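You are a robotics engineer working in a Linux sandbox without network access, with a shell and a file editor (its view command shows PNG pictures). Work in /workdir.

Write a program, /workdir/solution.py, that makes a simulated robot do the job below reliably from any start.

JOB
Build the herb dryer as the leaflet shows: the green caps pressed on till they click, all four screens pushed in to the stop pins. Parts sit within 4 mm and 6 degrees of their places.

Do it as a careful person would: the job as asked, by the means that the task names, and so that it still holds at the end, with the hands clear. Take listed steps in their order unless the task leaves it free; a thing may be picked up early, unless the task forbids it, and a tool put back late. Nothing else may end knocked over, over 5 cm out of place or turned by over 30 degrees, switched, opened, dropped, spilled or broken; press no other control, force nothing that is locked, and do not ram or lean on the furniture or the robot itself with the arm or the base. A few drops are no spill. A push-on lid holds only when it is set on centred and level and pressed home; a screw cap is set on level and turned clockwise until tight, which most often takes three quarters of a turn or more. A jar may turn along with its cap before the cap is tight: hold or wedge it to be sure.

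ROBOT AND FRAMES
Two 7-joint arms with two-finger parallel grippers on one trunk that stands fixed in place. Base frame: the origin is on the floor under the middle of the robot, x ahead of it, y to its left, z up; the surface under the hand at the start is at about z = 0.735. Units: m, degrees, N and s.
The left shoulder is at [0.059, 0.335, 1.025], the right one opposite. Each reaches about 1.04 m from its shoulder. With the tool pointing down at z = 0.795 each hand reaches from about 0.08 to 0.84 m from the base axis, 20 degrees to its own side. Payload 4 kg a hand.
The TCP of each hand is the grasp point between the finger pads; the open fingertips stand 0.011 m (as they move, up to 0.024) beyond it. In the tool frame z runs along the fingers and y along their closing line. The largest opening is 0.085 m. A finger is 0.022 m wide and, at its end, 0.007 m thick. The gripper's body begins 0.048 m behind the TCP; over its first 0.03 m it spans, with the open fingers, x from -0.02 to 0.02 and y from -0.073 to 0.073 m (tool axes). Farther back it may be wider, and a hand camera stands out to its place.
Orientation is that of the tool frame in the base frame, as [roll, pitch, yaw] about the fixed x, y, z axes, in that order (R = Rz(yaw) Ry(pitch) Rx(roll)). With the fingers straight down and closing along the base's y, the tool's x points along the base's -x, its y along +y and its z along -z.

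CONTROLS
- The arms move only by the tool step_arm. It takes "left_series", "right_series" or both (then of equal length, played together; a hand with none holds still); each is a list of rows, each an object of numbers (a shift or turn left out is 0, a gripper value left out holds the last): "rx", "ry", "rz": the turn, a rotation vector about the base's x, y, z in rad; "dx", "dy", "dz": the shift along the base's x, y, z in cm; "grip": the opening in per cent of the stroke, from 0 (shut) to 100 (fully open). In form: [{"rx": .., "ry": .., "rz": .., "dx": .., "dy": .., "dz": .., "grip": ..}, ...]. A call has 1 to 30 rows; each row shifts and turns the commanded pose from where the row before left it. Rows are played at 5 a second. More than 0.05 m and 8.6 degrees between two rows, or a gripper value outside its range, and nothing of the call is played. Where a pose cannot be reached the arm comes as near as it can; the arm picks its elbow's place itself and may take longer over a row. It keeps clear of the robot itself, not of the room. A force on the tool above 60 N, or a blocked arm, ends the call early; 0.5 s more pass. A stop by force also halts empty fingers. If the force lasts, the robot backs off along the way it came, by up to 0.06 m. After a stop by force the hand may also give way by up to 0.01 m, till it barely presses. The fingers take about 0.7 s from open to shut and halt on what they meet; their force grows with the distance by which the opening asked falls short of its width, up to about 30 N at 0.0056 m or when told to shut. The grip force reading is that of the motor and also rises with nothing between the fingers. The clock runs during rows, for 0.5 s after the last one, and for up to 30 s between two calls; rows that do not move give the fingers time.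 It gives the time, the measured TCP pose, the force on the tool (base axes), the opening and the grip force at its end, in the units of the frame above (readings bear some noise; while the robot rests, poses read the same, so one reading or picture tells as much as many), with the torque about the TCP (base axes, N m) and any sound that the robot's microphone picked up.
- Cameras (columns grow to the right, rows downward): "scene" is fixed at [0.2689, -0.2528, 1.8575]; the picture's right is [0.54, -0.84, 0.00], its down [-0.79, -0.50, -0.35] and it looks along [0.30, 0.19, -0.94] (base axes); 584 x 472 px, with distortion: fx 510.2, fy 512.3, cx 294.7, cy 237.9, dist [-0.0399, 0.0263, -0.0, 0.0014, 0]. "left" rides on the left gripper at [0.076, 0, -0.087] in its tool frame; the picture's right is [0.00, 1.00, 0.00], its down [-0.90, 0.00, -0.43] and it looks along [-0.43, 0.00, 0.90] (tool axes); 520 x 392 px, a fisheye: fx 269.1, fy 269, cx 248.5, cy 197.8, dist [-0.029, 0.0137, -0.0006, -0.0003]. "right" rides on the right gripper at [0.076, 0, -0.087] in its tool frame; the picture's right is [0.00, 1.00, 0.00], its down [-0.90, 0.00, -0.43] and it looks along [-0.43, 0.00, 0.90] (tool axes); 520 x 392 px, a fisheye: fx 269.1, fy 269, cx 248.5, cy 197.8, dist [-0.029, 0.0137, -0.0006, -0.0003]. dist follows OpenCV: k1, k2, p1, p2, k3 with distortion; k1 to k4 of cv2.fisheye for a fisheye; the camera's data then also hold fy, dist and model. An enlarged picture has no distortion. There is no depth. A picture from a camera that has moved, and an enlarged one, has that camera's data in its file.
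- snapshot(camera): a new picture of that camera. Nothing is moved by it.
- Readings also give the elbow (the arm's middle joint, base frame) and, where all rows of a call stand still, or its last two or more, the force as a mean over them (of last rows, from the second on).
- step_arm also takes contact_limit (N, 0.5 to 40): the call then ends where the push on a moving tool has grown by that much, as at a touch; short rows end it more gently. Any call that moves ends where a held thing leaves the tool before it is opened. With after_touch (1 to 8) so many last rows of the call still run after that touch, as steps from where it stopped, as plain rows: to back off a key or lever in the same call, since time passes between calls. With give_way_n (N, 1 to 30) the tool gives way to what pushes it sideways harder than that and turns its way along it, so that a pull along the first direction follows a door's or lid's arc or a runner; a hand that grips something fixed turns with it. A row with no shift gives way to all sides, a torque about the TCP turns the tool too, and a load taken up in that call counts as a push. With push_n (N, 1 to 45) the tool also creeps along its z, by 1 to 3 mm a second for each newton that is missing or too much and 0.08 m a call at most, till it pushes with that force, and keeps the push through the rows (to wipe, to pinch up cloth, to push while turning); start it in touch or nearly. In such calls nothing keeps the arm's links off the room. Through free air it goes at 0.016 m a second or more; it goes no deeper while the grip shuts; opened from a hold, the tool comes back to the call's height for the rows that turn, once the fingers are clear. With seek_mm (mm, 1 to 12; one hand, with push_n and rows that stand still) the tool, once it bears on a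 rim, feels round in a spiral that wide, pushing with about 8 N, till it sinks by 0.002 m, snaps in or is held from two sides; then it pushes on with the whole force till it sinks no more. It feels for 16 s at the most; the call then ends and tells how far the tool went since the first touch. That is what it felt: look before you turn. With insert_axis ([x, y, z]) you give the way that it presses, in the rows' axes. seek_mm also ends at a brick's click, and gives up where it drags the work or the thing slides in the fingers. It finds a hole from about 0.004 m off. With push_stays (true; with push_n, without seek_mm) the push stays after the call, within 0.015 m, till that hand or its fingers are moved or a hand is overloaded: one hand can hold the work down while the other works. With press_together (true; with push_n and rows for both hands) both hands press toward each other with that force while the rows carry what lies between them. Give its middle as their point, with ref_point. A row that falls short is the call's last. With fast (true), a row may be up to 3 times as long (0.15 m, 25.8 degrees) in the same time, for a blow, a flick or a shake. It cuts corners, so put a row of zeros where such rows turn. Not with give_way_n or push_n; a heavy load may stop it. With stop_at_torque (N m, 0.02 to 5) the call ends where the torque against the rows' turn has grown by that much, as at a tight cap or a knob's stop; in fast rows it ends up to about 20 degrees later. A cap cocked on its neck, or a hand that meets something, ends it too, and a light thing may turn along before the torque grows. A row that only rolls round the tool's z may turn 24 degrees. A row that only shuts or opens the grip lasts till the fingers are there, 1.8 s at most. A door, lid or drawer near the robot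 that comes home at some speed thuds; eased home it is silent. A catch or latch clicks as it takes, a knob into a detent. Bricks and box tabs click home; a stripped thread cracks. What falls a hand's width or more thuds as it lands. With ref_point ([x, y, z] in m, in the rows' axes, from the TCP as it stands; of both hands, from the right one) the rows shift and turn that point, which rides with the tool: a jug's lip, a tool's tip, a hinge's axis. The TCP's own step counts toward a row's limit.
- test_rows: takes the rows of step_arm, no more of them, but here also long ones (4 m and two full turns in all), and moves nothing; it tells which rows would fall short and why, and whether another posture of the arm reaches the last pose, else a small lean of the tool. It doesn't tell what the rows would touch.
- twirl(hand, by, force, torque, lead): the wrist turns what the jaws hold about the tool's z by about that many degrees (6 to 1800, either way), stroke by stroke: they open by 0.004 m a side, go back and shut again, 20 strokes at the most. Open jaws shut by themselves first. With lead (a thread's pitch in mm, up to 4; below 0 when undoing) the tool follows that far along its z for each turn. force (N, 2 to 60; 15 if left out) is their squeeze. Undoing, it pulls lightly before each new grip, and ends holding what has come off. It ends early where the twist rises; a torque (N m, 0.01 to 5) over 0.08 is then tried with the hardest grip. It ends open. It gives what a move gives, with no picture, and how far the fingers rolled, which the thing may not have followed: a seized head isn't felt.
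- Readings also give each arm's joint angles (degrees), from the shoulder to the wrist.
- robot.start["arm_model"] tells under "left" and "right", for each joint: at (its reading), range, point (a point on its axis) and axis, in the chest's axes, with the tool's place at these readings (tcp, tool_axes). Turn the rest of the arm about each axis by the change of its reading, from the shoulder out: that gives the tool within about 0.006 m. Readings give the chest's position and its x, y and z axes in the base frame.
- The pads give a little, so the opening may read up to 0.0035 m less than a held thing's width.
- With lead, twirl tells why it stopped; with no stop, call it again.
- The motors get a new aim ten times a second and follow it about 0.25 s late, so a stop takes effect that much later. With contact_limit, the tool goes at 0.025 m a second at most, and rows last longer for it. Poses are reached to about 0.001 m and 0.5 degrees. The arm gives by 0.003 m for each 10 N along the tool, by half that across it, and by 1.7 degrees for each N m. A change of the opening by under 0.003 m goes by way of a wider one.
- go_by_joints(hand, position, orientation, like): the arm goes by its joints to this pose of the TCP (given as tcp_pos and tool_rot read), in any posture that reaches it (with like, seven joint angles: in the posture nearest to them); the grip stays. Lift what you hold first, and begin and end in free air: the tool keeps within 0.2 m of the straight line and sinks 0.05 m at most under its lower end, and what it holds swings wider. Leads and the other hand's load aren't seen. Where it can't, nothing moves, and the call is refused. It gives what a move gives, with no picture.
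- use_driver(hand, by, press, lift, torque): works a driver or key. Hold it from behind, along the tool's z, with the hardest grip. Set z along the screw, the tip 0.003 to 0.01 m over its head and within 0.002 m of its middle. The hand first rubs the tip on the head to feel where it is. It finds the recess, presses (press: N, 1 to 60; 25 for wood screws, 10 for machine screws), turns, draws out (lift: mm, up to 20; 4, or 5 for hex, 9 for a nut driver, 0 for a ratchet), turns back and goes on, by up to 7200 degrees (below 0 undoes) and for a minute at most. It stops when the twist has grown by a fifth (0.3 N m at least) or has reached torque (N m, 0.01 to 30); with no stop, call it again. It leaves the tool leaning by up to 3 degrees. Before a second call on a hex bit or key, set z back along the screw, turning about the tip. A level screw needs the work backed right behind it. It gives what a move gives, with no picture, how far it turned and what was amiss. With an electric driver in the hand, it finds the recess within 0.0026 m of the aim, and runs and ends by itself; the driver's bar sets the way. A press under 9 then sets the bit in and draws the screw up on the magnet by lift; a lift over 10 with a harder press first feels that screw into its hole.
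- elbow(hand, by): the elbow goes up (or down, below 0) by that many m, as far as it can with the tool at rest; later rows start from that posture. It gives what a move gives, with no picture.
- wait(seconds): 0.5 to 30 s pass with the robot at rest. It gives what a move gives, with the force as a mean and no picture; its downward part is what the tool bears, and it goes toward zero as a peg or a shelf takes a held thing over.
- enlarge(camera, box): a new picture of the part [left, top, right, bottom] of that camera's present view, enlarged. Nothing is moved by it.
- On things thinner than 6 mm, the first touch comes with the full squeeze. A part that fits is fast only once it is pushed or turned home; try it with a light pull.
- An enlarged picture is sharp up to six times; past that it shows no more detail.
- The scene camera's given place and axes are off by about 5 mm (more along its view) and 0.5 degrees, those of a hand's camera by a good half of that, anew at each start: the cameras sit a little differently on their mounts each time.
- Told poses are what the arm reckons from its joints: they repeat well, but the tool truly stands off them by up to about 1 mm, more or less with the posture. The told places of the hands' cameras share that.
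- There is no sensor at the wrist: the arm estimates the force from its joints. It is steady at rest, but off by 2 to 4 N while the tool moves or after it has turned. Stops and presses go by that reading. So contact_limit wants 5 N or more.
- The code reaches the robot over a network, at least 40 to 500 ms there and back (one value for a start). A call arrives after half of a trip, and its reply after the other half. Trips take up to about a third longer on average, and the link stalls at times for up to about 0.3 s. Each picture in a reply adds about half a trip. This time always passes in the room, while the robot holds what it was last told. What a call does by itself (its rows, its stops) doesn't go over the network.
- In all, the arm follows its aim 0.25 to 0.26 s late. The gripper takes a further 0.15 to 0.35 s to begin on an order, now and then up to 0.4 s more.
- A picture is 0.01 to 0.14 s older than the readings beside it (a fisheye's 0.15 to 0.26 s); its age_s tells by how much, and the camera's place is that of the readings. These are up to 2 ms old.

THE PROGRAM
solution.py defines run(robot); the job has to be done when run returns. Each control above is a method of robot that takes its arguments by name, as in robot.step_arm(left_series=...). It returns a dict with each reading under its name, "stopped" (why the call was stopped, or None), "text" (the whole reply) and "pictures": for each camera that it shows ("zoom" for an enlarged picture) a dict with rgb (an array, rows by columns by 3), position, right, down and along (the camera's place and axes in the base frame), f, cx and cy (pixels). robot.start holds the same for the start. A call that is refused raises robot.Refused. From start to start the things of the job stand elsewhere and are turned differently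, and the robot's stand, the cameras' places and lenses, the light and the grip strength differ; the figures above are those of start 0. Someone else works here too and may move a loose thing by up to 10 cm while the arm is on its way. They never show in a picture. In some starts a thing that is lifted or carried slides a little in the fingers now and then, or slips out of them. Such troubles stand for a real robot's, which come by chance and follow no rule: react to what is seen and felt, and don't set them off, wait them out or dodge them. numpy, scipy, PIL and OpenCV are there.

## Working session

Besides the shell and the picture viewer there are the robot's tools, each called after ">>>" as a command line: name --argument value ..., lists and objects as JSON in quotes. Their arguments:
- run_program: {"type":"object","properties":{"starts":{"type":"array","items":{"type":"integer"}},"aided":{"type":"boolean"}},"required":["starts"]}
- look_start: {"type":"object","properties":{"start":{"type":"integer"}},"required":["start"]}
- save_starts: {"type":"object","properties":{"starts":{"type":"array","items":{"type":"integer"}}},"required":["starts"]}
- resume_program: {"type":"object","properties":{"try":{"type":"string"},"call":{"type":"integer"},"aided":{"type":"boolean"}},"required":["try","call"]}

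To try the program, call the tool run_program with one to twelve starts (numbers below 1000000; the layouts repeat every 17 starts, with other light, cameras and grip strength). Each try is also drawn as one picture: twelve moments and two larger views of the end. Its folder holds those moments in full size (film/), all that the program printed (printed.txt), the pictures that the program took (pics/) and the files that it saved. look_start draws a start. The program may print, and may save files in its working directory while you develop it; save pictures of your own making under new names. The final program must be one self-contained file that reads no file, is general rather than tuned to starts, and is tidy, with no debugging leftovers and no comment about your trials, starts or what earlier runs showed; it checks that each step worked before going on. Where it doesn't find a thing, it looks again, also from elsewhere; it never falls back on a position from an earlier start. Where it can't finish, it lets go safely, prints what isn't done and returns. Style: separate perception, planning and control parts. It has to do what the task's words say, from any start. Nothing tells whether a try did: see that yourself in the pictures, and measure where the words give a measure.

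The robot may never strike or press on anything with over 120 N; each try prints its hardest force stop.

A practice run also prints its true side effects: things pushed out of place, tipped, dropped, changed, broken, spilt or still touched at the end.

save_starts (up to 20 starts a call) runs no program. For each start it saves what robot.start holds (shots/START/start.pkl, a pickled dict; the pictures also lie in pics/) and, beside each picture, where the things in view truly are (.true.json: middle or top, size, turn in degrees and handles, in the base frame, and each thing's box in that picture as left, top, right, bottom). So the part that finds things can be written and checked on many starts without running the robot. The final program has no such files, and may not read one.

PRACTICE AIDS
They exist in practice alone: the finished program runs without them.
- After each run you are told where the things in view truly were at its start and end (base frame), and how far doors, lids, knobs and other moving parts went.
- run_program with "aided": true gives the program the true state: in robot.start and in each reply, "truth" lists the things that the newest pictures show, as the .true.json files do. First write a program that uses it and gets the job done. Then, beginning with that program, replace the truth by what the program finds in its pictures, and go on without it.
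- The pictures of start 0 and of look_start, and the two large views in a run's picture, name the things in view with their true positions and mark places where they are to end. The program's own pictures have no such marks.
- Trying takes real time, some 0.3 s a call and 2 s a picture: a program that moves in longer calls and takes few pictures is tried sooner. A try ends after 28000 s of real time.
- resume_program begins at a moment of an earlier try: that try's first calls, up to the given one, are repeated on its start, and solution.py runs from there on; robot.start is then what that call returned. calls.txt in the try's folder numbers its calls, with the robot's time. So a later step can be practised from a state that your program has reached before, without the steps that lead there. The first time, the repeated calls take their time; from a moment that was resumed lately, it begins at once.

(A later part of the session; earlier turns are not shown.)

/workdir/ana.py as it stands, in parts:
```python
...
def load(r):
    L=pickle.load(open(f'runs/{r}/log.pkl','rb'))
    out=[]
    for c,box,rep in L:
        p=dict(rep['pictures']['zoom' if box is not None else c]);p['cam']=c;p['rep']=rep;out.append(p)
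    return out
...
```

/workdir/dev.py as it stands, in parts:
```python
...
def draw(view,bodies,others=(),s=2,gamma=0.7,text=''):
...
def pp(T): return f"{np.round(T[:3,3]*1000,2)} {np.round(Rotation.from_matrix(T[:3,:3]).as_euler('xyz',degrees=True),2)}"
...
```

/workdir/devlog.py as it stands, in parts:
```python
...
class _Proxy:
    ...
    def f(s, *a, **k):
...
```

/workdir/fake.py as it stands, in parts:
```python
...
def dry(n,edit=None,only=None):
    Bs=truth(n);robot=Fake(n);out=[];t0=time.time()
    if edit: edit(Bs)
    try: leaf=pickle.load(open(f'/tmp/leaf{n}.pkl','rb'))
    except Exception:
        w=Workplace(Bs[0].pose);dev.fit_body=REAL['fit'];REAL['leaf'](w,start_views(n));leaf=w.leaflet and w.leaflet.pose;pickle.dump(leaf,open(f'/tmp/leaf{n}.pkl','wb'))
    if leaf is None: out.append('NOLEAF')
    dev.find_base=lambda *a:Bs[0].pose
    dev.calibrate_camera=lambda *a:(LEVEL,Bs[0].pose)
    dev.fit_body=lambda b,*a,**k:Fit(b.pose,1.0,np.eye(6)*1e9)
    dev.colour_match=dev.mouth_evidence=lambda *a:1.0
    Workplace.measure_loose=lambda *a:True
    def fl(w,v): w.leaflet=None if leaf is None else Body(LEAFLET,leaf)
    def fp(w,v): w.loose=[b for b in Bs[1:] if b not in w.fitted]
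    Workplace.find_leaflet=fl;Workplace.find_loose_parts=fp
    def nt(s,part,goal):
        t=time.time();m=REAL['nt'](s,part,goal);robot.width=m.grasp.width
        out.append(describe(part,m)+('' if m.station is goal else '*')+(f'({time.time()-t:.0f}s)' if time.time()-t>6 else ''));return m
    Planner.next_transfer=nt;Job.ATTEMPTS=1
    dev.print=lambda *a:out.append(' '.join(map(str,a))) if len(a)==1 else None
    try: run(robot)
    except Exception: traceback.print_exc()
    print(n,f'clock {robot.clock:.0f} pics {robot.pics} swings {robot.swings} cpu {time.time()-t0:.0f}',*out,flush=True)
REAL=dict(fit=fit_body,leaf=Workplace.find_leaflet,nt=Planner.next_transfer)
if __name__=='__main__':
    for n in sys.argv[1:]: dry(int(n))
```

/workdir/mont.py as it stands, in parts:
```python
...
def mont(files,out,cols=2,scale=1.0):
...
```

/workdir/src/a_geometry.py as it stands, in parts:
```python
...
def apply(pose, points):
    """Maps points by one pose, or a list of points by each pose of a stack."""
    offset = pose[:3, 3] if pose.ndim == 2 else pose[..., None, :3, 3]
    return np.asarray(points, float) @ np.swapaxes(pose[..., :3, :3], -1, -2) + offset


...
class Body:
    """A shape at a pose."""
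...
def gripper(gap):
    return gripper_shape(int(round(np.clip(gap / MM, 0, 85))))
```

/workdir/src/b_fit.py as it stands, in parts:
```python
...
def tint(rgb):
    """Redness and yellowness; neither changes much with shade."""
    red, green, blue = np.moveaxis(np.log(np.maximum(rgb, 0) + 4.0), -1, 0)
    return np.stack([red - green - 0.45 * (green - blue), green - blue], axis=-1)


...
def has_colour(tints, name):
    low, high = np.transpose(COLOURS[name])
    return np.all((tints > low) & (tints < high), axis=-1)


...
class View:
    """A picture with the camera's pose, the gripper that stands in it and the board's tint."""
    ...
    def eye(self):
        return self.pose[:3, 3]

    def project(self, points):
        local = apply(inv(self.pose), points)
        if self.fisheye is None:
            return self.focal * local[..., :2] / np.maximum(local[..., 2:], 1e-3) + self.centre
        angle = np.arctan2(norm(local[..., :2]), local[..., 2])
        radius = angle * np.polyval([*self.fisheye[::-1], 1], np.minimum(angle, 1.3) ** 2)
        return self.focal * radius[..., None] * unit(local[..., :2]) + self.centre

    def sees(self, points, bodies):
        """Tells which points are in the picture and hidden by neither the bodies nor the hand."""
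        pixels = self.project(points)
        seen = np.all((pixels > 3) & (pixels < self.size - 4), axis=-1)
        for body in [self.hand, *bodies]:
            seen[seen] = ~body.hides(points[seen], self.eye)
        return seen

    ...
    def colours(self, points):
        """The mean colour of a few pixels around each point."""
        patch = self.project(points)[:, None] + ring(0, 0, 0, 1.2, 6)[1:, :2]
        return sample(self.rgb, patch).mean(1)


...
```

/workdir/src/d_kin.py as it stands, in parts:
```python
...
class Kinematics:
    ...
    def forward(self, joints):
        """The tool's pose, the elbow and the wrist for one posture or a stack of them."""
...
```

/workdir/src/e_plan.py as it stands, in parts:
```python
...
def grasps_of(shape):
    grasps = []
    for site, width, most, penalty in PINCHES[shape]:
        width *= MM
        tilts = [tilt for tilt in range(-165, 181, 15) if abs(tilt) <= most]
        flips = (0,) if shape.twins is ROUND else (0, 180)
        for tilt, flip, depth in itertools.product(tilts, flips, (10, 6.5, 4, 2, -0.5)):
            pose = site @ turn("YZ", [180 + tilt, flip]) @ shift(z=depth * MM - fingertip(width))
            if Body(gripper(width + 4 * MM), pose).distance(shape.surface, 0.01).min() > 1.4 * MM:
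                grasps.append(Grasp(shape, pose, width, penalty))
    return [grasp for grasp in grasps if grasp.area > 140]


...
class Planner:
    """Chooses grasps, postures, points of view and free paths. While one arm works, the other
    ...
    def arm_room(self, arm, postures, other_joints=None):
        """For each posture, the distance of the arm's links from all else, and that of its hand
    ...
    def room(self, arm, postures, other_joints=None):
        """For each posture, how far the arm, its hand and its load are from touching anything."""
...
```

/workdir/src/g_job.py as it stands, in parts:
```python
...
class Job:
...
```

```bash
cd /workdir; cat /tmp/f3.txt | sed 's/Stopped because.*//' ; grep -v '^\[[0-9]* [0-9]*s\]   [>t]' runs/008_start6/log.txt | head -70 | cut -c1-230
```

```text
1 clock 250 pics 40 swings 44 cpu 15 fra:r1>0,484,c5 fra:l1>0,484,c4 rear rail: no grasp brings the top rail to its place 
4 clock 937 pics 143 swings 153 cpu 57 fra:r1>0,484,c4 fra:l15v>15v,496,c5 rai:r0>0,220,c10 rai:r15v>15v,180,c4 cap:r15v>15v,272,c4 cap:l30v>30v,212,c6 cap:r0>0,288,c4 cap:r15v>15v,272,c5 pin:r30v>30v,184,c7 pin:r30v>30v,184,c8 scr:r30v>30v,164,c9 scr:l15^>15^,224,c5 scr:l30^>30^,164,c6 screen 3: the left arm has no free path 
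5 clock 977 pics 152 swings 157 cpu 59 fra:r1>0,484,c4 fra:l1>0,484,c3 rai:r0>0,220,c6 rai:r15v>15v,180,c4 cap:r0>0,288,c4 cap:l15v>15v,272,c7 cap:l15v>15v,204,c5 cap:r30^>60v,208,c8 pin:r15v>15v,220,c7 pin:l30v>30v,184,c7 scr:r30v>30v,164,c9 scr:r15^>15^,224,c7 scr:r15^>15^,248,c6 scr:l15v>75^,248,c7*(13s) screen 4: the left arm has no free path 
7 clock 1067 pics 157 swings 171 cpu 51 fra:r1>0,484,c4 fra:l15v>15v,496,c5 rai:r0>0,220,c9 rai:r15v>15v,180,c4 cap:l30v>30v,212,c7 cap:r30v>30v,212,c6 cap:r15v>15v,248,c7 cap:r15v>15v,204,c6 pin:r30v>30v,184,c7 pin:r30v>30v,184,c8 scr:r30v>30v,164,c9 scr:l30^>30^,164,c7 scr:l15^>15^,248,c6 scr:r15v>15v,224,c5*(7s) scr:l30^>30^,200,c7 The herb dryer is built.
8 clock 326 pics 49 swings 59 cpu 17 fra:r1>0,484,c5 fra:l15v>15v,496,c4 rai:r0>0,220,c6 front rail: no grasp brings the top rail to its place 
9 clock 928 pics 143 swings 139 cpu 62 fra:r1>0,484,c4 fra:l1>0,484,c3 rai:l15v>15v,180,c5 rai:l15v>15v,180,c5 cap:r15v>15v,272,c6 cap:l0>0,288,c6 cap:r0>0,288,c4 cap:l0>0,288,c4 pin:r30v>30v,184,c7(10s) pin:l15v>15v,220,c6 scr:l30v>30v,148,c10 scr:r15^>15^,224,c6 scr:l15^>15^,248,c6 screen 3: the left arm has no free path 
10 clock 30 pics 4 swings 5 cpu 2 
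11 clock 302 pics 49 swings 52 cpu 8 fra:r1>0,484,c4 fra:l15v>15v,496,c5 rai:r0>0,220,c9 front rail: no grasp brings the top rail to its place 
12 clock 952 pics 152 swings 155 cpu 45 fra:r1>0,484,c5 fra:l1>0,484,c4 rai:l0>0,220,c8 rai:l15v>15v,180,c4 cap:r15v>15v,272,c4 cap:l15v>15v,272,c5 cap:r0>0,288,c4 cap:r15v>15v,272,c4 pin:r30v>30v,184,c7 pin:l30v>30v,184,c7 scr:l30v>30v,164,c8 scr:r15^>15^,224,c6 scr:r15^>15^,248,c6 scr:r45^>45^,172,c7 The herb dryer is built.
13 clock 379 pics 61 swings 68 cpu 32 fra:r1>0,484,c4 fra:l1>0,484,c3 rai:l0>0,220,c6 rai:l15v>15v,180,c4 cap:l30v>30v,212,c5 right cap of the rear rail: the left arm has no free path 
/workdir/src/g_job.py:299: UserWarning: Gimbal lock detected. Setting third angle to zero since it is not possible to uniquely determine all angles.
  self.travel(move.arm, move.place.away)
/workdir/src/f_arm.py:35: UserWarning: Gimbal lock detected. Setting third angle to zero since it is not possible to uniquely determine all angles.
  self._read(getattr(self.robot, control)(**arguments))
14 clock 1007 pics 157 swings 165 cpu 77 fra:r1>0,484,c4 fra:l1>0,484,c3 rai:r0>0,220,c6 rai:r15v>15v,180,c4 cap:r15v>15v,248,c4 cap:l15v>15v,272,c4 cap:r0>0,288,c5 cap:l0>0,288,c4 pin:r15v>15v,220,c7 pin:l30v>30v,184,c7 scr:r30v>30v,164,c9 scr:l15^>15^,224,c6 scr:l30^>30^,164,c6 scr:l0>90v,280,c10*(10s) scr:l45v>45^,248,c7 screen 4: the left arm has no free path 
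15 clock 966 pics 152 swings 155 cpu 51 fra:r1>0,484,c4 fra:l1>0,484,c4 rai:r0>0,220,c7 rai:r15v>15v,180,c4 cap:r15v>15v,272,c4 cap:r30v>30v,212,c5 cap:r15v>15v,272,c5 cap:l0>0,288,c4 pin:r30v>30v,184,c7 pin:l30v>30v,184,c7 scr:r30v>30v,164,c8 scr:l15^>15^,224,c6 scr:l15^>15^,248,c6 scr:l45^>45^,172,c7 The herb dryer is built.
16 clock 830 pics 130 swings 136 cpu 72 fra:r1>0,484,c4 fra:l1>0,484,c4 rai:r0>0,220,c6 rai:r15v>15v,180,c4 cap:l15v>15v,272,c6 cap:r0>0,288,c4 cap:r15v>15v,272,c5 cap:l45^>45v,144,c9*(21s) cap:r0>90v,212,c9(6s) pin:r15v>15v,220,c6 pin:l30v>30v,184,c7(10s) scr:r30v>30v,164,c11 screen 1: the right arm has no free path 
[0 0s]   fit #1 base s0.93 (520.6 15.7 766.1)(0.6 -0.4 0.2) d(0.7 -2.1 -3.9)(0.6 -0.4 0.2)
[0 0s]   fit #2 base s0.89 (520.5 15.8 766.1)(-0.7 0.5 -179.8) d(0.6 -2.1 -3.9)(0.7 -0.5 0.2)
[0 0s] CALIBRATE 
[13 32s]     fit #3 base s1.00 (520.6 16.8 768.6)(-0.1 -0.1 0.0) d(0.1 1.0 2.5)(-0.1 -0.1 -0.2)
[13 32s]     fit #4 base s0.93 (518.2 15.8 767.6)(-0.0 -0.0 0.0) d(-2.4 0.1 1.6)(-0.0 -0.0 -0.2)
[13 32s]     fit #5 base s0.94 (520.9 17.3 768.0)(0.1 0.1 0.1) d(0.3 1.5 1.9)(0.1 0.1 -0.1)
[13 32s]     fit #6 base s0.99 (519.1 16.9 768.5)(-0.2 0.1 0.1) d(-1.5 1.2 2.4)(-0.2 0.1 -0.1)
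[13 32s] CALIBRATE -> right mount (-0.3 -0.4 -1.8)(-0.1 -0.1 -0.1) base (519.7 16.1 769.6)(0.0 0.0 0.1)
[13 32s] CALIBRATE 
[28 62s]     fit #7 base s0.96 (523.5 17.9 763.3)(0.4 -0.5 0.1) d(3.0 2.3 -2.8)(0.4 -0.5 -0.1)
[28 62s]     fit #8 base s0.99 (520.8 14.0 764.4)(0.5 0.1 -0.0) d(0.2 -1.6 -1.6)(0.5 0.1 -0.2)
[28 62s]     fit #9 base s0.91 (525.3 19.9 766.8)(-0.1 -0.1 -0.2) d(4.7 4.2 0.7)(-0.1 -0.1 -0.4)
[28 62s]     fit #10 base s0.99 (526.1 16.2 765.2)(0.1 0.2 -0.1) d(5.5 0.5 -0.9)(0.1 0.2 -0.3)
[28 62s] CALIBRATE -> left mount (-1.6 1.9 -5.6)(0.3 0.5 -0.2) base (521.5 17.2 769.2)(0.0 0.0 0.4)
[28 62s] SURVEY 
[41 87s]     fit #11 leaflet s0.80 (690.8 117.9 746.6)(0.0 30.8 -0.3) d(2.4 -6.4 -4.0)(0.0 0.8 -0.6)
[41 87s]     fit #12 leaflet s0.80 (690.8 117.9 746.6)(0.0 30.8 -0.4) d(2.3 9.6 -4.0)(0.0 0.8 -0.6)
[41 87s]     fit #13 leaflet s0.80 (690.9 118.0 746.6)(0.0 30.8 -0.3) d(2.5 -22.4 -4.0)(0.0 0.8 -0.6)
[41 87s]     fit #14 side frame s0.63 (529.8 -323.9 745.2)(-1.4 -0.5 0.4) d(-3.1 1.6 1.7)(-1.4 -0.5 0.1)
[41 87s]     fit #15 side frame s0.67 (527.8 356.1 745.4)(-1.1 -0.5 -179.5) d(-0.4 -2.4 1.9)(1.1 0.5 0.3)
[41 87s]     fit #16 stop pin s0.83 (413.9 -324.7 743.0)(1.1 -0.6 0.4) d(-4.2 -2.8 -0.4)(1.1 -0.6 0.1)
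[41 87s]     fit #17 stop pin s0.77 (413.5 353.8 745.9)(-1.0 1.2 0.3) d(1.3 -0.7 2.4)(-1.0 1.1 0.1)
[41 87s]     fit #18 screen s0.81 (394.1 230.8 744.5)(0.1 0.6 0.3) d(0.2 0.3 1.2)(0.1 0.6 0.1)
[41 87s]     fit #19 screen s0.66 (549.5 231.5 743.8)(-0.1 -1.2 -0.2) d(-0.7 -1.6 0.1)(-0.1 -1.2 -0.4)
[41 87s]     fit #20 screen s0.74 (548.3 -198.8 742.8)(0.1 -1.1 0.2) d(6.3 -3.9 -0.9)(0.1 -1.1 -0.1)
[41 87s]     fit #21 screen s0.72 (393.8 -199.4 743.3)(-0.5 -0.6 0.2) d(-2.2 -5.8 -0.2)(-0.5 -0.6 -0.0)
[41 87s]     fit #22 top rail s0.82 (345.1 15.3 750.0)(0.8 1.1 0.2) d(1.2 0.2 0.6)(0.8 1.1 -0.0)
[41 87s]     fit #23 top rail s0.87 (399.5 15.6 749.4)(0.8 0.8 -0.1) d(-0.4 0.1 -0.0)(0.8 0.8 -0.3)
[41 87s]     fit #24 green cap s0.75 (311.3 -360.4 754.1)(-0.2 0.6 0.2) d(1.2 2.1 1.7)(-0.2 0.6 -0.1)
[41 87s]     fit #25 green cap s0.99 (310.6 128.2 754.1)(0.3 -0.3 0.3) d(0.7 -1.4 1.7)(0.3 -0.3 0.1)
[41 87s]     fit #26 green cap s0.73 (500.6 457.1 743.2)(1.2 -1.4 0.2) d(0.1 -1.3 -0.2)(1.3 -1.4 0.0)
[41 87s]     fit #27 green cap s0.95 (359.5 -488.3 744.7)(-0.8 0.9 0.2) d(-1.1 -0.0 1.3)(-0.8 0.9 -0.1)
[41 87s]     fit #28 screen s0.72 (393.8 -199.4 743.3)(-0.5 -0.6 0.2) d(-2.2 -5.8 -0.2)(-0.5 -0.6 -0.0)
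[41 87s]     fit #29 screen s0.63 (394.0 -193.3 760.0)(-175.9 0.6 0.0) d(-2.0 0.8 0.8)(4.1 0.6 -0.3)
[41 87s]     fit #30 screen s0.46 (479.5 -302.1 794.6)(134.0 87.6 44.3) d(-7.2 -3.3 0.9)(1.6 -1.8 3.0)
[41 87s]     fit #31 screen s0.17 (579.8 341.8 795.9)(88.4 88.5 -90.5) d(8.3 4.7 2.5)(-1.5 0.0 0.9)
[57 145s]     fit #32 side frame s0.65 (529.4 -323.8 745.3)(-1.3 -0.3 0.2) d(-3.2 1.7 1.7)(-1.3 -0.3 -0.1)
[57 145s]     fit #33 side frame s0.63 (527.7 356.1 745.2)(-1.2 -0.5 -179.5) d(-0.5 -2.5 1.7)(1.2 0.6 0.2)
[57 145s]     fit #34 stop pin s0.83 (414.0 -324.3 744.3)(0.8 -0.6 0.3) d(-4.1 -1.8 0.9)(0.8 -0.6 0.0)
[57 145s]     fit #35 stop pin s0.78 (413.1 355.9 745.2)(-0.6 1.2 0.3) d(1.0 0.7 1.8)(-0.6 1.2 0.0)
[57 145s]     fit #36 screen s0.77 (548.5 231.5 742.8)(-0.4 0.3 -0.1) d(-1.5 -1.5 -0.6)(-0.4 0.3 -0.4)
[57 145s]     fit #37 screen s0.88 (394.1 230.7 744.3)(-0.1 0.7 0.1) d(0.2 0.3 1.0)(-0.1 0.7 -0.1)
[57 145s]     fit #38 screen s0.79 (547.9 -198.8 742.5)(-0.2 -0.4 0.1) d(1.9 0.1 -0.9)(-0.2 -0.4 -0.1)
[57 145s]     fit #39 screen s0.77 (393.4 -199.4 742.7)(-0.4 -0.0 0.2) d(-0.5 0.2 -0.7)(-0.4 -0.0 -0.1)
[57 145s]     fit #40 top rail s0.80 (343.2 15.9 749.5)(0.2 -0.1 -0.1) d(-0.7 0.7 0.1)(0.2 -0.1 -0.4)
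[57 145s]     fit #41 top rail s0.76 (398.6 16.1 749.5)(-0.0 -1.4 0.1) d(-1.3 -1.3 0.1)(-0.0 -1.4 -0.1)
[57 145s]     fit #42 green cap s0.78 (499.1 457.8 742.0)(0.7 0.8 0.2) d(-1.4 -0.6 -1.4)(0.7 0.8 -0.0)
[57 145s]     fit #43 green cap s0.86 (309.8 129.4 752.0)(0.4 -0.3 0.3) d(-2.1 -0.2 8.6)(0.4 -0.3 0.1)
[57 145s]     fit #44 green cap s0.85 (310.6 -361.6 753.3)(-0.6 0.3 0.3) d(0.5 0.9 0.9)(-0.6 0.3 0.0)
[57 145s]     fit #45 green cap s0.84 (359.5 -488.3 744.6)(-1.0 0.8 0.3) d(-1.2 -0.1 1.2)(-1.0 0.8 0.0)
[57 145s] SURVEY -> missing [] leaflet (690.9 118.0 746.6)(0.0 30.8 -0.3) frame(529 -317 838) frame(529 350 838) pin(413 -326 840) pin(415 357 841) screen(537 232 751) screen(382 231 752) screen(536 -199 750) screen(381 -199 751) 
[57 145s] FIT_PART ===== right side frame try 0
[57 145s] INSPECT_LOOSE 
[64 191s]     fit #46 side frame s0.80 (529.1 -323.9 746.0)(-1.2 0.3 0.1) d(0.6 -0.2 0.8)(0.1 0.6 -0.1)
[64 191s] INSPECT_LOOSE -> (529.1 -323.9 746.0)(-1.2 0.3 0.1)
[64 191s] NEXT_TRANSFER 
[64 191s] NEXT_TRANSFER -> right 1/0>0/0 area484 cost3.4 (-0.0 0.0 167.6)(180.0 0.0 0.0)
[64 191s] PICK 
[68 198s]   fit #47 side frame s0.95 (529.1 -324.1 745.2)(-1.3 0.2 0.1) d(-0.0 -0.2 -0.8)(-0.0 -0.1 0.0)
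[68 198s] SETBACK in pick the side frame is not where it was
[68 198s] FREE_HANDS 
[68 198s] SURVEY 
[82 229s]     fit #48 side frame s0.63 (529.7 -323.6 745.5)(-1.3 -0.4 0.3) d(-3.0 1.9 2.0)(-1.3 -0.4 0.1)
[82 229s]     fit #49 side frame s0.68 (527.9 356.3 745.5)(-1.1 -0.6 -179.5) d(-0.2 -2.3 2.0)(1.1 0.6 0.3)
[82 229s]     fit #50 stop pin s0.82 (414.1 -324.2 743.3)(1.1 -0.6 0.3) d(-4.0 -2.3 -0.2)(1.1 -0.6 0.1)
[82 229s]     fit #51 stop pin s0.81 (413.4 353.9 746.1)(-1.0 1.3 0.3) d(1.4 -0.6 2.7)(-1.0 1.3 0.1)
[82 229s]     fit #52 screen s0.84 (394.3 230.9 744.7)(0.1 0.5 0.3) d(0.4 0.4 1.4)(0.1 0.5 0.0)
[82 229s]     fit #53 screen s0.68 (549.5 231.6 744.0)(-0.1 -0.9 -0.1) d(-0.7 0.6 0.4)(-0.1 -0.9 -0.3)
[82 229s]     fit #54 screen s0.71 (548.5 -198.7 743.1)(0.2 -1.6 0.1) d(6.4 -3.8 -0.6)(0.2 -1.6 -0.1)
[82 229s]     fit #55 screen s0.72 (393.6 -199.2 743.4)(-0.5 -0.7 0.3) d(-2.4 -5.6 -0.1)(-0.5 -0.7 -2.9)
```

```bash
cd /workdir && cat > rep.py <<'EOF'
"""python3 rep.py RUN fitids... -> /tmp/o.png overlays"""
from dev import *
import sys,dev
SH={v.name:v for v in list(vars(dev).values()) if isinstance(v,Shape)}
@functools.lru_cache(None)
def fits(run):
    out={};f=open(f'/workdir/runs/{run}/fits.pkl','rb')
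    try:
        while 1: r=pickle.load(f);out[r['id']]=r
    except (EOFError,pickle.UnpicklingError): return out
def views_of(run,r):
    V=[]
    for tag,meta,pose,hp,gap,bt in r['views']:
        rgb=cv2.imread(f'/workdir/runs/{run}/pics/{tag}.png')[...,::-1]
        v=View(dict(meta,rgb=rgb),pose,Body(gripper(abs(gap)),hp),bt);v.tag=tag;V.append(v)
    return V
def case(run,i):
    r=fits(run)[i];return r,Body(SH[r['shape']],r['out']),views_of(run,r),[Body(SH[n],p) for n,p in r['others']]
def tiles(run,i,size=500,body=None,plain=False,pad=1.15):
    r,b,V,O=case(run,i);b=body or b;out=[]
    for v in V:
        if v.sees(b.surface,O).mean()<0.1: continue
        px=np.clip(v.project(b.surface),0,v.size);c=(px.min(0)+px.max(0))/2;h=np.ptp(px,axis=0).max()/2*pad+8
        s=size/(2*h);im=draw(v,[] if plain else [b],O,s=s)
        im=cv2.warpAffine(im,np.c_[np.eye(2),size/2-c*s],(size,size))
        cv2.putText(im,f"#{i} {v.tag} s{r['support']:.2f}",(4,16),0,0.5,(0,255,255),1);out.append(im)
    return out
if __name__=='__main__':
    T=[t for i in sys.argv[2:] for t in tiles(sys.argv[1],int(i))]
    mont(T,'/tmp/o.png',min(len(T),3 if len(T)!=4 else 2))
EOF
ls runs/008_start6/pics | wc -l; ls runs/008_start6/pics | tail -3; grep -n "SETBACK\|FIT_PART\|NEXT_TRANSFER ->" runs/008_start*/log.txt | cut -c1-170 | sed 's/runs.008_//'; python3 rep.py 008_start6 21 46 47
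```

```text
242
433_right.png
436_right.json
436_right.png
start0/log.txt:93:[58 172s] FIT_PART ===== right side frame try 0
start0/log.txt:99:[65 219s] SETBACK in inspect_loose the side frame is not where it was
start0/log.txt:160:[94 306s] FIT_PART ===== right side frame try 1
start0/log.txt:165:[100 346s] SETBACK in inspect_loose the side frame is not where it was
start0/log.txt:229:[129 435s] FIT_PART ===== right side frame try 2
start0/log.txt:237:[136 485s] SETBACK in next_transfer no grasp brings the side frame to its place
start0/log.txt:289:[165 575s] FIT_PART ===== right side frame try 3
start0/log.txt:296:[171 617s] SETBACK in next_transfer no grasp brings the side frame to its place
start0/log.txt:347:[200 712s] FIT_PART ===== right side frame try 4
start0/log.txt:353:[207 758s] SETBACK in inspect_loose the side frame is not where it was
start10/log.txt:98:[59 159s] FIT_PART ===== right side frame try 0
start10/log.txt:106:[66 203s] NEXT_TRANSFER -> right 1/0>0/0 area484 cost4.0 (-0.0 0.0 167.6)(180.0 0.0 0.0)
start10/log.txt:112:[71 214s] SETBACK in pick the side frame is not where it was
start10/log.txt:174:[101 299s] FIT_PART ===== right side frame try 1
start10/log.txt:179:[107 337s] SETBACK in inspect_loose the side frame is not where it was
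start10/log.txt:240:[136 421s] FIT_PART ===== right side frame try 2
start10/log.txt:246:[143 465s] SETBACK in inspect_loose the side frame is not where it was
start10/log.txt:296:[172 546s] FIT_PART ===== right side frame try 3
start10/log.txt:303:[178 585s] NEXT_TRANSFER -> left 15v/1>15v/-180 area496 cost6.8 (-3.7 0.0 163.7)(180.0 15.0 180.0)
start10/log.txt:351:[215 647s] FIT_PART ===== left side frame try 0
start10/log.txt:357:[222 658s] SETBACK in inspect_loose the side frame is not where it was
start10/log.txt:420:[252 742s] FIT_PART ===== left side frame try 1
start10/log.txt:425:[258 781s] SETBACK in inspect_loose the side frame is not where it was
start10/log.txt:487:[287 863s] FIT_PART ===== left side frame try 2
start10/log.txt:492:[293 902s] SETBACK in inspect_loose the side frame is not where it was
start10/log.txt:554:[322 984s] FIT_PART ===== left side frame try 3
start10/log.txt:559:[328 1022s] SETBACK in inspect_loose the side frame is not where it was
start10/log.txt:623:[357 1105s] FIT_PART ===== left side frame try 4
start10/log.txt:628:[363 1143s] SETBACK in inspect_loose the side frame is not where it was
start6/log.txt:92:[57 145s] FIT_PART ===== right side frame try 0
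start6/log.txt:100:[64 191s] NEXT_TRANSFER -> right 1/0>0/0 area484 cost3.4 (-0.0 0.0 167.6)(180.0 0.0 0.0)
start6/log.txt:105:[68 198s] SETBACK in pick the side frame is not where it was
start6/log.txt:153:[98 290s] FIT_PART ===== right side frame try 1
start6/log.txt:158:[104 328s] SETBACK in inspect_loose the side frame is not where it was
start6/log.txt:206:[133 414s] FIT_PART ===== right side frame try 2
start6/log.txt:212:[140 460s] SETBACK in inspect_loose the side frame is not where it was
start6/log.txt:260:[169 545s] FIT_PART ===== right side frame try 3
start6/log.txt:267:[175 583s] NEXT_TRANSFER -> left 15v/1>15v/-180 area496 cost5.2 (-3.7 0.0 163.7)(180.0 15.0 180.0)
start6/log.txt:316:[212 640s] FIT_PART ===== left side frame try 0
start6/log.txt:324:[219 653s] NEXT_TRANSFER -> right 15v/-0>15v/-179 area496 cost4.5 (3.7 -0.0 163.7)(180.0 15.0 0.0)
start6/log.txt:329:[223 659s] SETBACK in pick the side frame is not where it was
start6/log.txt:383:[255 754s] FIT_PART ===== left side frame try 1
start6/log.txt:388:[261 792s] SETBACK in inspect_loose the side frame is not where it was
start6/log.txt:438:[290 880s] FIT_PART ===== left side frame try 2
start6/log.txt:443:[296 918s] SETBACK in inspect_loose the side frame is not where it was
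start6/log.txt:492:[325 1004s] FIT_PART ===== left side frame try 3
start6/log.txt:497:[331 1042s] SETBACK in inspect_loose the side frame is not where it was
start6/log.txt:547:[360 1129s] FIT_PART ===== left side frame try 4
start6/log.txt:552:[366 1166s] SETBACK in inspect_loose the side frame is not where it was[ WARN:0@0.689] global loadsave.cpp:275 findDecoder imread_('/workdir/runs/008_start6/pics/031_left.png'): can't open/read file: check file path/integrity
Traceback (most recent call last):
  File "/workdir/rep.py", line 29, in <module>
    T=[t for i in sys.argv[2:] for t in tiles(sys.argv[1],int(i))]
                                        ~~~~~^^^^^^^^^^^^^^^^^^^^
  File "/workdir/rep.py", line 20, in tiles
    r,b,V,O=case(run,i);b=body or b;out=[]
            ~~~~^^^^^^^
  File "/workdir/rep.py", line 18, in case
    r=fits(run)[i];return r,Body(SH[r['shape']],r['out']),views_of(run,r),[Body(SH[n],p) for n,p in r['others']]
                                                          ~~~~~~~~^^^^^^^
  File "/workdir/rep.py", line 14, in views_of
    rgb=cv2.imread(f'/workdir/runs/{run}/pics/{tag}.png')[...,::-1]
        ~~~~~~~~~~~~~~~~~~~~~~~~~~~~~~~~~~~~~~~~~~~~~~~~~^^^^^^^^^^
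TypeError: 'NoneType' object is not subscriptable
```

View /tmp/o.png

```text
The path /tmp/o.png does not exist. Please provide a valid path.
```

```bash
cd /workdir && head -20 runs/008_start6/calls.txt | cut -c1-140; ls runs/008_start6/pics/*.png | head -14 | xargs -n1 basename | tr '\n' ' '; grep -c "snapshot\|enlarge" runs/008_start6/calls.txt; ls runs/008_start6/pics/*.png | wc -l; sed -n 260,316p runs/008_start6/log.txt | cut -c1-220
```

```text
1 9.6 s go_by_joints
2 12.3 s go_by_joints
3 13.3 s wait
4 13.4 s enlarge
5 17.8 s go_by_joints
6 18.9 s wait
7 18.9 s enlarge
8 24.2 s go_by_joints
9 25.3 s wait
10 25.4 s enlarge
11 31.1 s go_by_joints
12 32.2 s wait
13 32.3 s enlarge
14 37.6 s go_by_joints
15 41.5 s go_by_joints
16 44.4 s go_by_joints
17 45.5 s wait
18 45.6 s enlarge
19 49.0 s go_by_joints
20 50.1 s wait
000_left.png 000_right.png 000_scene.png 005_zoom.png 009_zoom.png 013_zoom.png 017_zoom.png 024_zoom.png 028_zoom.png 033_zoom.png 037_zoom.png 041_left.png 044_left.png 049_right.png 118
121
[169 545s] FIT_PART ===== right side frame try 3
[169 545s] INSPECT_LOOSE 
[170 578s]   > l go_by_joints (501.0 378.3 1010.9) F(-0 -2 -0) gap85.1
[173 582s]   > l go_by_joints (556.3 322.5 1010.6) F(-1 -1 0) gap85.1
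[175 583s]     fit #148 side frame s0.89 (530.7 357.1 744.4)(-1.3 -0.3 -179.6) d(2.7 0.7 -1.0)(0.2 -0.3 -0.1)
[175 583s] INSPECT_LOOSE -> (530.7 357.1 744.4)(-1.3 -0.3 -179.6)
[175 583s] NEXT_TRANSFER 
[175 583s] NEXT_TRANSFER -> left 15v/1>15v/-180 area496 cost5.2 (-3.7 0.0 163.7)(180.0 15.0 180.0)
[175 583s] PICK 
[176 586s]   > l rows1(0.0 0.0 0.0) grip29 (556.1 322.7 1010.8) F(-0 -2 0) gap25.5
[177 590s]   > l go_by_joints (548.0 338.4 1017.9) F(-0 -2 0) gap25.5
[178 593s]   > l go_by_joints (546.6 352.2 951.0) F(-1 -3 2) gap25.5
[180 594s]   fit #149 side frame s0.91 (531.2 357.5 744.8)(-1.3 0.0 -179.6) d(0.1 0.4 0.4)(-0.0 -0.3 -0.0)
[181 597s]   > l rows9(-12.1 1.4 -42.9) contact_limit=7.0 (535.7 354.4 907.9) F(1 2 0) gap25.5
[182 598s]   truth side frame (0.531, 0.35, 0.837) -90.0 1
[182 598s]   > l rows1(0.0 0.0 0.0) grip0 (535.7 354.3 907.9) F(0 2 0) gap8.7
[183 599s]   truth side frame (0.531, 0.351, 0.837) -90.0 1
[184 602s]   truth side frame (0.53, 0.351, 0.908) -90.0 1
[184 602s]   > l rows12(-0.2 -0.1 70.1) (534.6 354.7 978.2) F(0 1 -5) gap8.7
[185 603s]   truth side frame (0.53, 0.351, 0.907) -90.0 1
[186 603s]   fit #150 side frame s0.91 (530.4 358.9 814.7)(-1.3 0.1 -179.1) d(0.2 0.7 0.1)(-0.2 -0.1 0.1)
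[186 603s]   fit #151 side frame s0.91 (530.4 358.9 814.7)(-1.3 0.1 -179.1) d(0.2 0.7 0.1)(-0.2 -0.1 0.1)
[187 609s]   truth side frame (0.561, 0.052, 0.922) 136.0 6
[187 609s]   > l go_by_joints (559.4 53.9 992.2) F(2 2 -4) gap8.7
[188 611s]   truth side frame (0.522, -0.06, 0.881) 90.0 0
[188 611s]   > l go_by_joints (516.9 -63.9 951.0) F(-0 2 -3) gap8.7
[188 611s] INSERT 
[192 614s]   fit #152 side frame s0.89 (522.6 -64.2 788.3)(0.0 0.0 0.6) d(1.2 0.1 0.2)(0.1 0.0 -0.2)
[192 614s]   fit #153 side frame s0.89 (522.6 -64.2 788.3)(0.0 0.0 0.6) d(1.2 0.1 0.2)(0.1 0.0 -0.2)
[192 614s]   fit #154 base s0.95 (520.7 17.0 769.7)(0.1 0.1 0.4) d(0.1 0.4 0.3)(0.1 0.1 0.1)
[193 616s]   truth side frame (0.521, -0.06, 0.869) 90.0 0
[193 616s]   > l rows3(-1.3 0.5 -11.8) contact_limit=7.0 (515.9 -64.0 939.8) F(0 2 -1) gap8.7
[193 616s] PASS_GATE 
[197 618s]   fit #155 side frame s0.91 (521.3 -62.9 776.4)(0.4 0.2 0.3) d(0.3 -0.0 -0.3)(0.0 0.0 -0.0)
[197 618s]   fit #156 side frame s0.91 (521.3 -62.9 776.3)(0.4 0.2 0.2) d(0.3 -0.0 -0.4)(0.0 0.0 -0.0)
[197 618s]   fit #157 base s0.93 (521.1 17.1 769.5)(0.1 0.3 0.5) d(0.3 0.1 -0.2)(-0.0 0.1 0.1)
[198 620s]   truth side frame (0.521, -0.06, 0.867) 90.0 0
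[198 620s]   > l rows2(0.6 0.2 -3.0) contact_limit=7.0 (516.2 -63.3 936.7) F(0 -0 -3) gap8.7
[199 622s]   truth side frame (0.521, -0.06, 0.859) 90.0 0
[199 622s]   > l rows8(0.1 -0.1 -7.1) contact_limit=7.0 (516.8 -63.4 928.9) F(-0 1 2) gap8.7
[201 624s]   fit #158 side frame s0.88 (520.9 -63.9 766.3)(-0.1 0.5 0.6) d(-0.5 0.1 0.1)(-0.1 0.0 -0.0)
[201 624s]   fit #159 side frame s0.88 (520.9 -64.0 766.3)(-0.1 0.5 0.6) d(-0.5 0.1 0.2)(-0.1 -0.0 -0.0)
[202 625s]   truth side frame (0.521, -0.06, 0.85) 90.0 0
[202 625s]   > l rows3(0.4 -0.3 -9.0) contact_limit=7.0 (516.8 -63.7 920.0) F(0 0 -0) gap8.7
[203 627s]   truth side frame (0.521, -0.06, 0.845) 90.0 0
[203 627s]   truth side frame (0.531, -0.318, 0.837) 90.0 1
[203 627s]   > l rows8(0.0 -0.1 -7.9) contact_limit=7.0 (516.8 -64.3 915.5) F(-0 0 4) gap8.7
[204 629s]   truth side frame (0.521, -0.058, 0.845) 90.0 2
[204 629s]   > l rows1(0.0 0.0 0.0) grip29 (516.8 -64.2 915.5) F(-0 -1 -0) gap25.1
[205 631s]   > l rows5(-11.7 -0.3 45.9) (505.0 -64.9 958.7) F(-1 -1 -3) gap25.1
[205 631s] CONFIRM 
[206 632s]   > l go_by_joints (480.3 -63.3 1023.8) F(-1 -0 -2) gap25.1
[207 633s]   > l go_by_joints (462.5 -59.5 1012.3) F(1 -1 0) gap25.1
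[210 639s]   > l go_by_joints (565.3 59.4 969.1) F(-2 -3 0) gap25.1
[212 640s]   fit #160 side frame s0.85 (521.7 -63.3 751.3)(-1.4 0.3 0.4) d(0.0 3.4 -1.4)(-1.5 0.1 -0.1)
[212 640s]   fit #161 base s0.96 (520.7 17.2 769.0)(0.0 0.1 0.5) d(-0.3 0.1 -0.5)(-0.1 -0.2 -0.0)
[212 640s] FIT_PART ===== left side frame try 0
```

```bash
cd /workdir && python3 - <<'EOF'
s=open('rep.py').read()
s=s.replace("def views_of(run,r):",'''@functools.lru_cache(None)
def picmap(run):
    calls=[int(l.split()[0]) for l in open(f'/workdir/runs/{run}/calls.txt') if 'snapshot' in l or 'enlarge' in l]
    files=sorted((f for f in glob.glob(f'/workdir/runs/{run}/pics/*.png') if '/000_' not in f),key=lambda f:int(f.split('/')[-1].split('_')[0]))
    return dict(zip(calls,files))
def picfile(run,tag): return f'/workdir/runs/{run}/pics/{tag}.png' if tag.startswith('000_') else picmap(run)[int(tag.split('_')[0])]
def views_of(run,r):''').replace("cv2.imread(f'/workdir/runs/{run}/pics/{tag}.png')","cv2.imread(picfile(run,tag))")
open('rep.py','w').write(s)
EOF
cat > t11.py <<'EOF'
from rep import *
import collections
for run in ['008_start6','008_start0','008_start10']:
    acc=collections.defaultdict(list)
    for i,r in fits(run).items():
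        if r['support']<0.7 or r['shape']=='leaflet' or abs(r['out'][2,2])<0.9 or i>170: continue
        if r['shape']=='screen' and r['out'][2,2]<0: continue
        r,b,V,O=case(run,i)
        for v in V:
            for name,pts in b.shape.colours.items():
                p=apply(b.pose,pts);s=v.sees(p,O)
                if s.any(): acc[b.shape.name,name,'zoom' in v.tag].append((tint(v.colours(p))-v.board_tint)[s])
    print(run)
    for k in sorted(acc):
        t=np.vstack(acc[k]);print(' ',k,len(t),f'{has_colour(t,k[1]).mean():.2f}',np.percentile(t[:,0],[10,50,90]).round(2),np.percentile(t[:,1],[10,50,90]).round(2))
EOF
python3 t11.py; sed -n '93,99p;229,237p' runs/008_start0/log.txt | cut -c1-200; grep -A5 "FIT_PART" runs/008_start6/log.txt | grep "fit #" | head -3
```

```text
008_start6
  ('base', 'brown', False) 30 1.00 [0.11 0.14 0.2 ] [-0.21 -0.17 -0.04]
  ('base', 'brown', True) 172 0.98 [0.14 0.19 0.21] [-0.16  0.02  0.12]
  ('green cap', 'green', False) 443 0.95 [-0.81 -0.63 -0.4 ] [-0.07  0.09  0.2 ]
  ('screen', 'brown', False) 130 0.97 [0.11 0.16 0.2 ] [-0.18 -0.08  0.01]
  ('screen', 'yellow', False) 1689 0.75 [-0.08 -0.04  0.  ] [0.   0.18 0.3 ]
  ('side frame', 'brown', True) 69 0.39 [-0.05  0.02  0.19] [-0.13  0.11  0.36]
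  ('side frame', 'yellow', True) 238 0.85 [-0.11 -0.03  0.07] [0.11 0.26 0.35]
  ('stop pin', 'red', False) 204 0.94 [0.56 0.81 0.96] [-0.26 -0.21 -0.13]
  ('top rail', 'brown', False) 446 0.90 [0.08 0.16 0.19] [-0.24 -0.06  0.05]
008_start0
  ('base', 'brown', False) 28 1.00 [0.12 0.15 0.2 ] [-0.17 -0.13 -0.01]
  ('base', 'brown', True) 120 0.98 [0.12 0.17 0.2 ] [-0.2  -0.06  0.08]
  ('green cap', 'green', False) 423 0.90 [-0.83 -0.59 -0.37] [-0.11  0.06  0.2 ]
  ('screen', 'brown', False) 109 0.89 [0.08 0.17 0.2 ] [-0.23 -0.09  0.02]
  ('screen', 'yellow', False) 1365 0.79 [-0.07 -0.04  0.  ] [0.03 0.17 0.3 ]
  ('side frame', 'brown', False) 18 0.72 [-0.09  0.14  0.18] [-0.2   0.03  0.19]
  ('side frame', 'brown', True) 18 0.56 [-0.07  0.11  0.2 ] [-0.29  0.11  0.33]
  ('side frame', 'yellow', False) 51 0.65 [-0.11 -0.08  0.15] [-0.19  0.16  0.21]
  ('side frame', 'yellow', True) 60 0.65 [-0.09 -0.02  0.19] [0.16 0.24 0.39]
  ('stop pin', 'red', False) 80 0.88 [0.48 0.69 0.91] [-0.32 -0.26 -0.15]
  ('top rail', 'brown', False) 343 0.91 [0.08 0.16 0.19] [-0.23 -0.12 -0.  ]
008_start10
  ('base', 'brown', False) 28 1.00 [0.13 0.15 0.2 ] [-0.17 -0.11  0.02]
  ('base', 'brown', True) 120 0.99 [0.13 0.17 0.2 ] [-0.19 -0.06  0.08]
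  ('green cap', 'green', False) 399 0.85 [-0.81 -0.6  -0.23] [-0.1   0.08  0.18]
  ('screen', 'brown', False) 111 0.96 [0.11 0.16 0.2 ] [-0.2  -0.08  0.01]
  ('screen', 'yellow', False) 1357 0.77 [-0.07 -0.04 -0.  ] [0.02 0.18 0.3 ]
  ('side frame', 'brown', False) 15 0.80 [-0.04  0.14  0.17] [-0.16  0.03  0.15]
  ('side frame', 'brown', True) 21 0.48 [-0.04  0.05  0.19] [-0.08  0.13  0.45]
  ('side frame', 'yellow', False) 43 0.67 [-0.14 -0.05  0.14] [-0.05  0.2   0.4 ]
  ('side frame', 'yellow', True) 70 0.67 [-0.1  -0.08  0.16] [0.06 0.2  0.26]
  ('stop pin', 'red', False) 72 0.82 [0.44 0.64 0.86] [-0.31 -0.26 -0.14]
  ('top rail', 'brown', False) 291 0.93 [0.1  0.15 0.19] [-0.21 -0.12  0.01]
[58 172s] FIT_PART ===== right side frame try 0
[58 172s] INSPECT_LOOSE 
[59 207s]   > l go_by_joints (300.0 356.1 1079.7) F(2 3 1) gap85.2
[60 212s]   > r go_by_joints (558.1 -473.2 990.2) F(-2 -3 -1) gap85.2
[63 217s]   > r go_by_joints (629.7 -397.2 1013.5) F(-3 -5 0) gap85.2
[65 219s]     fit #46 side frame s0.88 (629.9 -423.1 744.3)(-1.2 0.1 -0.1) d(1.1 0.4 -0.7)(0.1 0.3 -0.1)
[65 219s] SETBACK in inspect_loose the side frame is not where it was
[129 435s] FIT_PART ===== right side frame try 2
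[129 435s] INSPECT_LOOSE 
[130 472s]   > r go_by_joints (300.0 -523.1 1079.8) F(-1 -5 -0) gap85.2
[131 476s]   > l go_by_joints (584.7 298.0 1001.1) F(0 2 -0) gap85.2
[134 484s]   > l go_by_joints (603.3 223.0 1010.3) F(1 4 -1) gap85.2
[136 485s]     fit #143 side frame s0.89 (631.4 256.4 744.3)(-1.2 -0.1 -179.8) d(1.0 0.6 -0.0)(0.0 -0.3 0.1)
[136 485s] INSPECT_LOOSE -> (631.4 256.4 744.3)(-1.2 -0.1 -179.8)
[136 485s] NEXT_TRANSFER 
[136 485s] SETBACK in next_transfer no grasp brings the side frame to its place
[64 191s]     fit #46 side frame s0.80 (529.1 -323.9 746.0)(-1.2 0.3 0.1) d(0.6 -0.2 0.8)(0.1 0.6 -0.1)
[104 328s]     fit #80 side frame s0.93 (529.3 -323.1 743.7)(-1.3 0.2 0.1) d(0.7 0.4 -1.7)(0.0 0.3 -0.0)
[140 460s]     fit #114 side frame s0.89 (531.0 357.3 744.2)(-1.2 -0.1 -179.6) d(2.7 1.0 -0.8)(0.0 -0.4 -0.1)
```

```bash
cd /workdir && python3 - <<'EOF'
s=open('fake.py').read()
s=s.replace("    Planner.next_transfer=nt;Job.ATTEMPTS=1\n",'''    def rt(s,arm,goal):
        t=time.time()
        try: r=REAL['rt'](s,arm,goal)
        except Setback:
            o=next(a for a in s.arms if a is not arm).joints;ends=np.array([arm.joints,goal])
            out.append(f"\\n  ROUTE {arm.hand} load {arm.load and arm.load.shape.name} room {s.room(arm,ends,o)} armroom {s.arm_room(arm,ends,o)} {ends.round().tolist()} {[pp(T) for T in arm.kinematics.forward(ends)[0]]}\\n");raise
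        if time.time()-t>5 or len(r)>3: out.append(f'[route {len(r)} {time.time()-t:.0f}s]')
        return r
    Planner.next_transfer=nt;Job.ATTEMPTS=1;Planner.route=rt
''').replace("nt=Planner.next_transfer)","nt=Planner.next_transfer,rt=Planner.route)")
s=s.replace("if len(a)==1 else None","if len(a)==1 and not a[0].startswith('Stopped because the r') and 'could not be fitted' not in a[0] else None")
open('fake.py','w').write(s)
p='src/e_plan.py';s=open(p).read()
s=s.replace("grasp.area > 140","grasp.area > 90")
open(p,'w').write(s)
EOF
cat > par.sh <<'EOF'
#!/bin/bash
export OMP_NUM_THREADS=1 OPENBLAS_NUM_THREADS=1 PYTHONWARNINGS=ignore
s=$1; shift; printf "%s\n" "$@" | xargs -P2 -n1 python3 $s
EOF
chmod +x par.sh; ./par.sh fake.py 10 13 1 2 8 3 4 16
```

```text
10 clock 30 pics 4 swings 5 cpu 0 
  ROUTE right load None room [0.031 0.05 ] armroom [0.031 0.06 ] [[64.0, 56.0, -0.0, 69.0, 45.0, 83.0, -143.0], [58.0, -13.0, 81.0, 101.0, 13.0, 82.0, 111.0]] ['[473.31  33.96 878.14] [-166.03  -48.69  -67.51]', '[ 299.98 -523.99 1079.97] [180.   0.  90.]']

13 clock 379 pics 61 swings 68 cpu 18 fra:r1>0,484,c4 fra:l1>0,484,c3 rai:l0>0,220,c6 rai:l15v>15v,180,c4 cap:l30v>30v,212,c5(6s) 
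  ROUTE left load green cap room [0.0253 0.0198] armroom [0.0253 0.06  ] [[74.0, 58.0, -2.0, 65.0, 25.0, 31.0, 140.0], [44.0, 30.0, -1.0, 87.0, 30.0, 46.0, 117.0]] ['[ 306.39 -390.23  808.03] [-180.   30.  127.]', '[558.23 -15.02 983.04] [180.  30. 180.]']
 right cap of the rear rail: the left arm has no free path
2 clock 249 pics 40 swings 46 cpu 9 fra:r15v>15v,496,c5 fra:l1>0,440,c6 rear rail: no grasp brings the top rail to its place
1 clock 900 pics 143 swings 141 cpu 33 fra:r1>0,484,c5 fra:l1>0,484,c4 rai:l15v>15v,128,c8 rai:l15v>15v,180,c3 cap:l30v>30v,212,c6 cap:l15v>15v,208,c5 cap:r30v>30v,208,c6 cap:l0>0,288,c5 pin:r30v>30v,184,c8 pin:l30v>30v,184,c7 scr:l30v>30v,148,c8 scr:r15^>15^,224,c6 scr:l30^>30^,164,c6 
  ROUTE left load screen room [0.0391 0.0162] armroom [0.06 0.06] [[-11.0, 56.0, -0.0, 67.0, -33.0, 65.0, 113.0], [56.0, 28.0, -1.0, 117.0, -123.0, -30.0, 75.0]] ['[672.67 288.87 818.36] [180. -30. -86.]', '[419.01  15.95 873.38] [180. -30.   0.]']
 screen 3: the left arm has no free path
8 clock 326 pics 49 swings 59 cpu 13 fra:r1>0,484,c5 fra:l15v>15v,496,c4 rai:r0>0,220,c6 front rail: no grasp brings the top rail to its place
4 clock 937 pics 143 swings 153 cpu 49 fra:r1>0,484,c4 fra:l15v>15v,496,c5 rai:r15v>15v,128,c8 rai:r15v>15v,180,c4 cap:r15v>15v,272,c4 cap:l30v>30v,212,c6 cap:r0>0,288,c4 cap:r15v>15v,272,c5 pin:r30v>30v,184,c7 pin:r30v>30v,184,c8 scr:r30v>30v,164,c9 scr:l15^>15^,224,c5 scr:l30^>30^,164,c6 
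  ROUTE left load screen room [0.0209 0.0162] armroom [0.06 0.06] [[50.0, 54.0, 2.0, 72.0, -35.0, 33.0, 61.0], [52.0, 37.0, -17.0, 100.0, -124.0, -46.0, 74.0]] ['[ 463.52 -268.32  818.36] [-180.  -30.  -84.]', '[419.01 -84.06 873.37] [180. -30.  -0.]']
 screen 3: the left arm has no free path
3 clock 816 pics 133 swings 124 cpu 60 fra:r1>0,484,c4 fra:l1>0,484,c4 rai:r15v>15v,180,c4 rai:r15v>15v,180,c4 cap:r0>0,288,c5 cap:l15v>15v,272,c5 cap:r0>0,288,c4 cap:l15v>15v,272,c4 pin:r15v>15v,220,c6 pin:l30v>30v,184,c7(14s) scr:l15^>15^,224,c3*(9s) scr:l30v>30v,200,c7 
  ROUTE left load None room [0.0309 0.0418] armroom [0.0504 0.0494] [[81.0, 44.0, -0.0, 87.0, 52.0, 67.0, 124.0], [72.0, 47.0, -14.0, 79.0, -129.0, -79.0, 110.0]] ['[ 350.7  -132.06  906.65] [135.16  14.56 119.13]', '[ 343.17 -122.56  903.05] [-141.02  -19.03  -41.  ]']
 screen 1: the left arm has no free path
16 clock 830 pics 130 swings 136 cpu 58 fra:r1>0,484,c4 fra:l1>0,484,c4 rai:r0>0,220,c6 rai:r15v>15v,180,c4 cap:l15v>15v,272,c6 cap:r0>0,288,c4 cap:r15v>15v,272,c5 cap:l45^>45v,144,c9*(17s) cap:r0>90v,212,c9 pin:r15v>15v,220,c6 pin:l30v>30v,184,c7(10s) scr:r30v>30v,164,c11 
  ROUTE right load screen room [0.0325 0.01  ] armroom [0.0325 0.06  ] [[85.0, 43.0, 14.0, 99.0, 35.0, 36.0, 76.0], [66.0, 31.0, -1.0, 139.0, 95.0, 28.0, 21.0]] ['[321.98 131.   818.36] [180.  30. 180.]', '[318.98 -84.01 809.36] [ 180.   30. -180.]']
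 screen 1: the right arm has no free path
```

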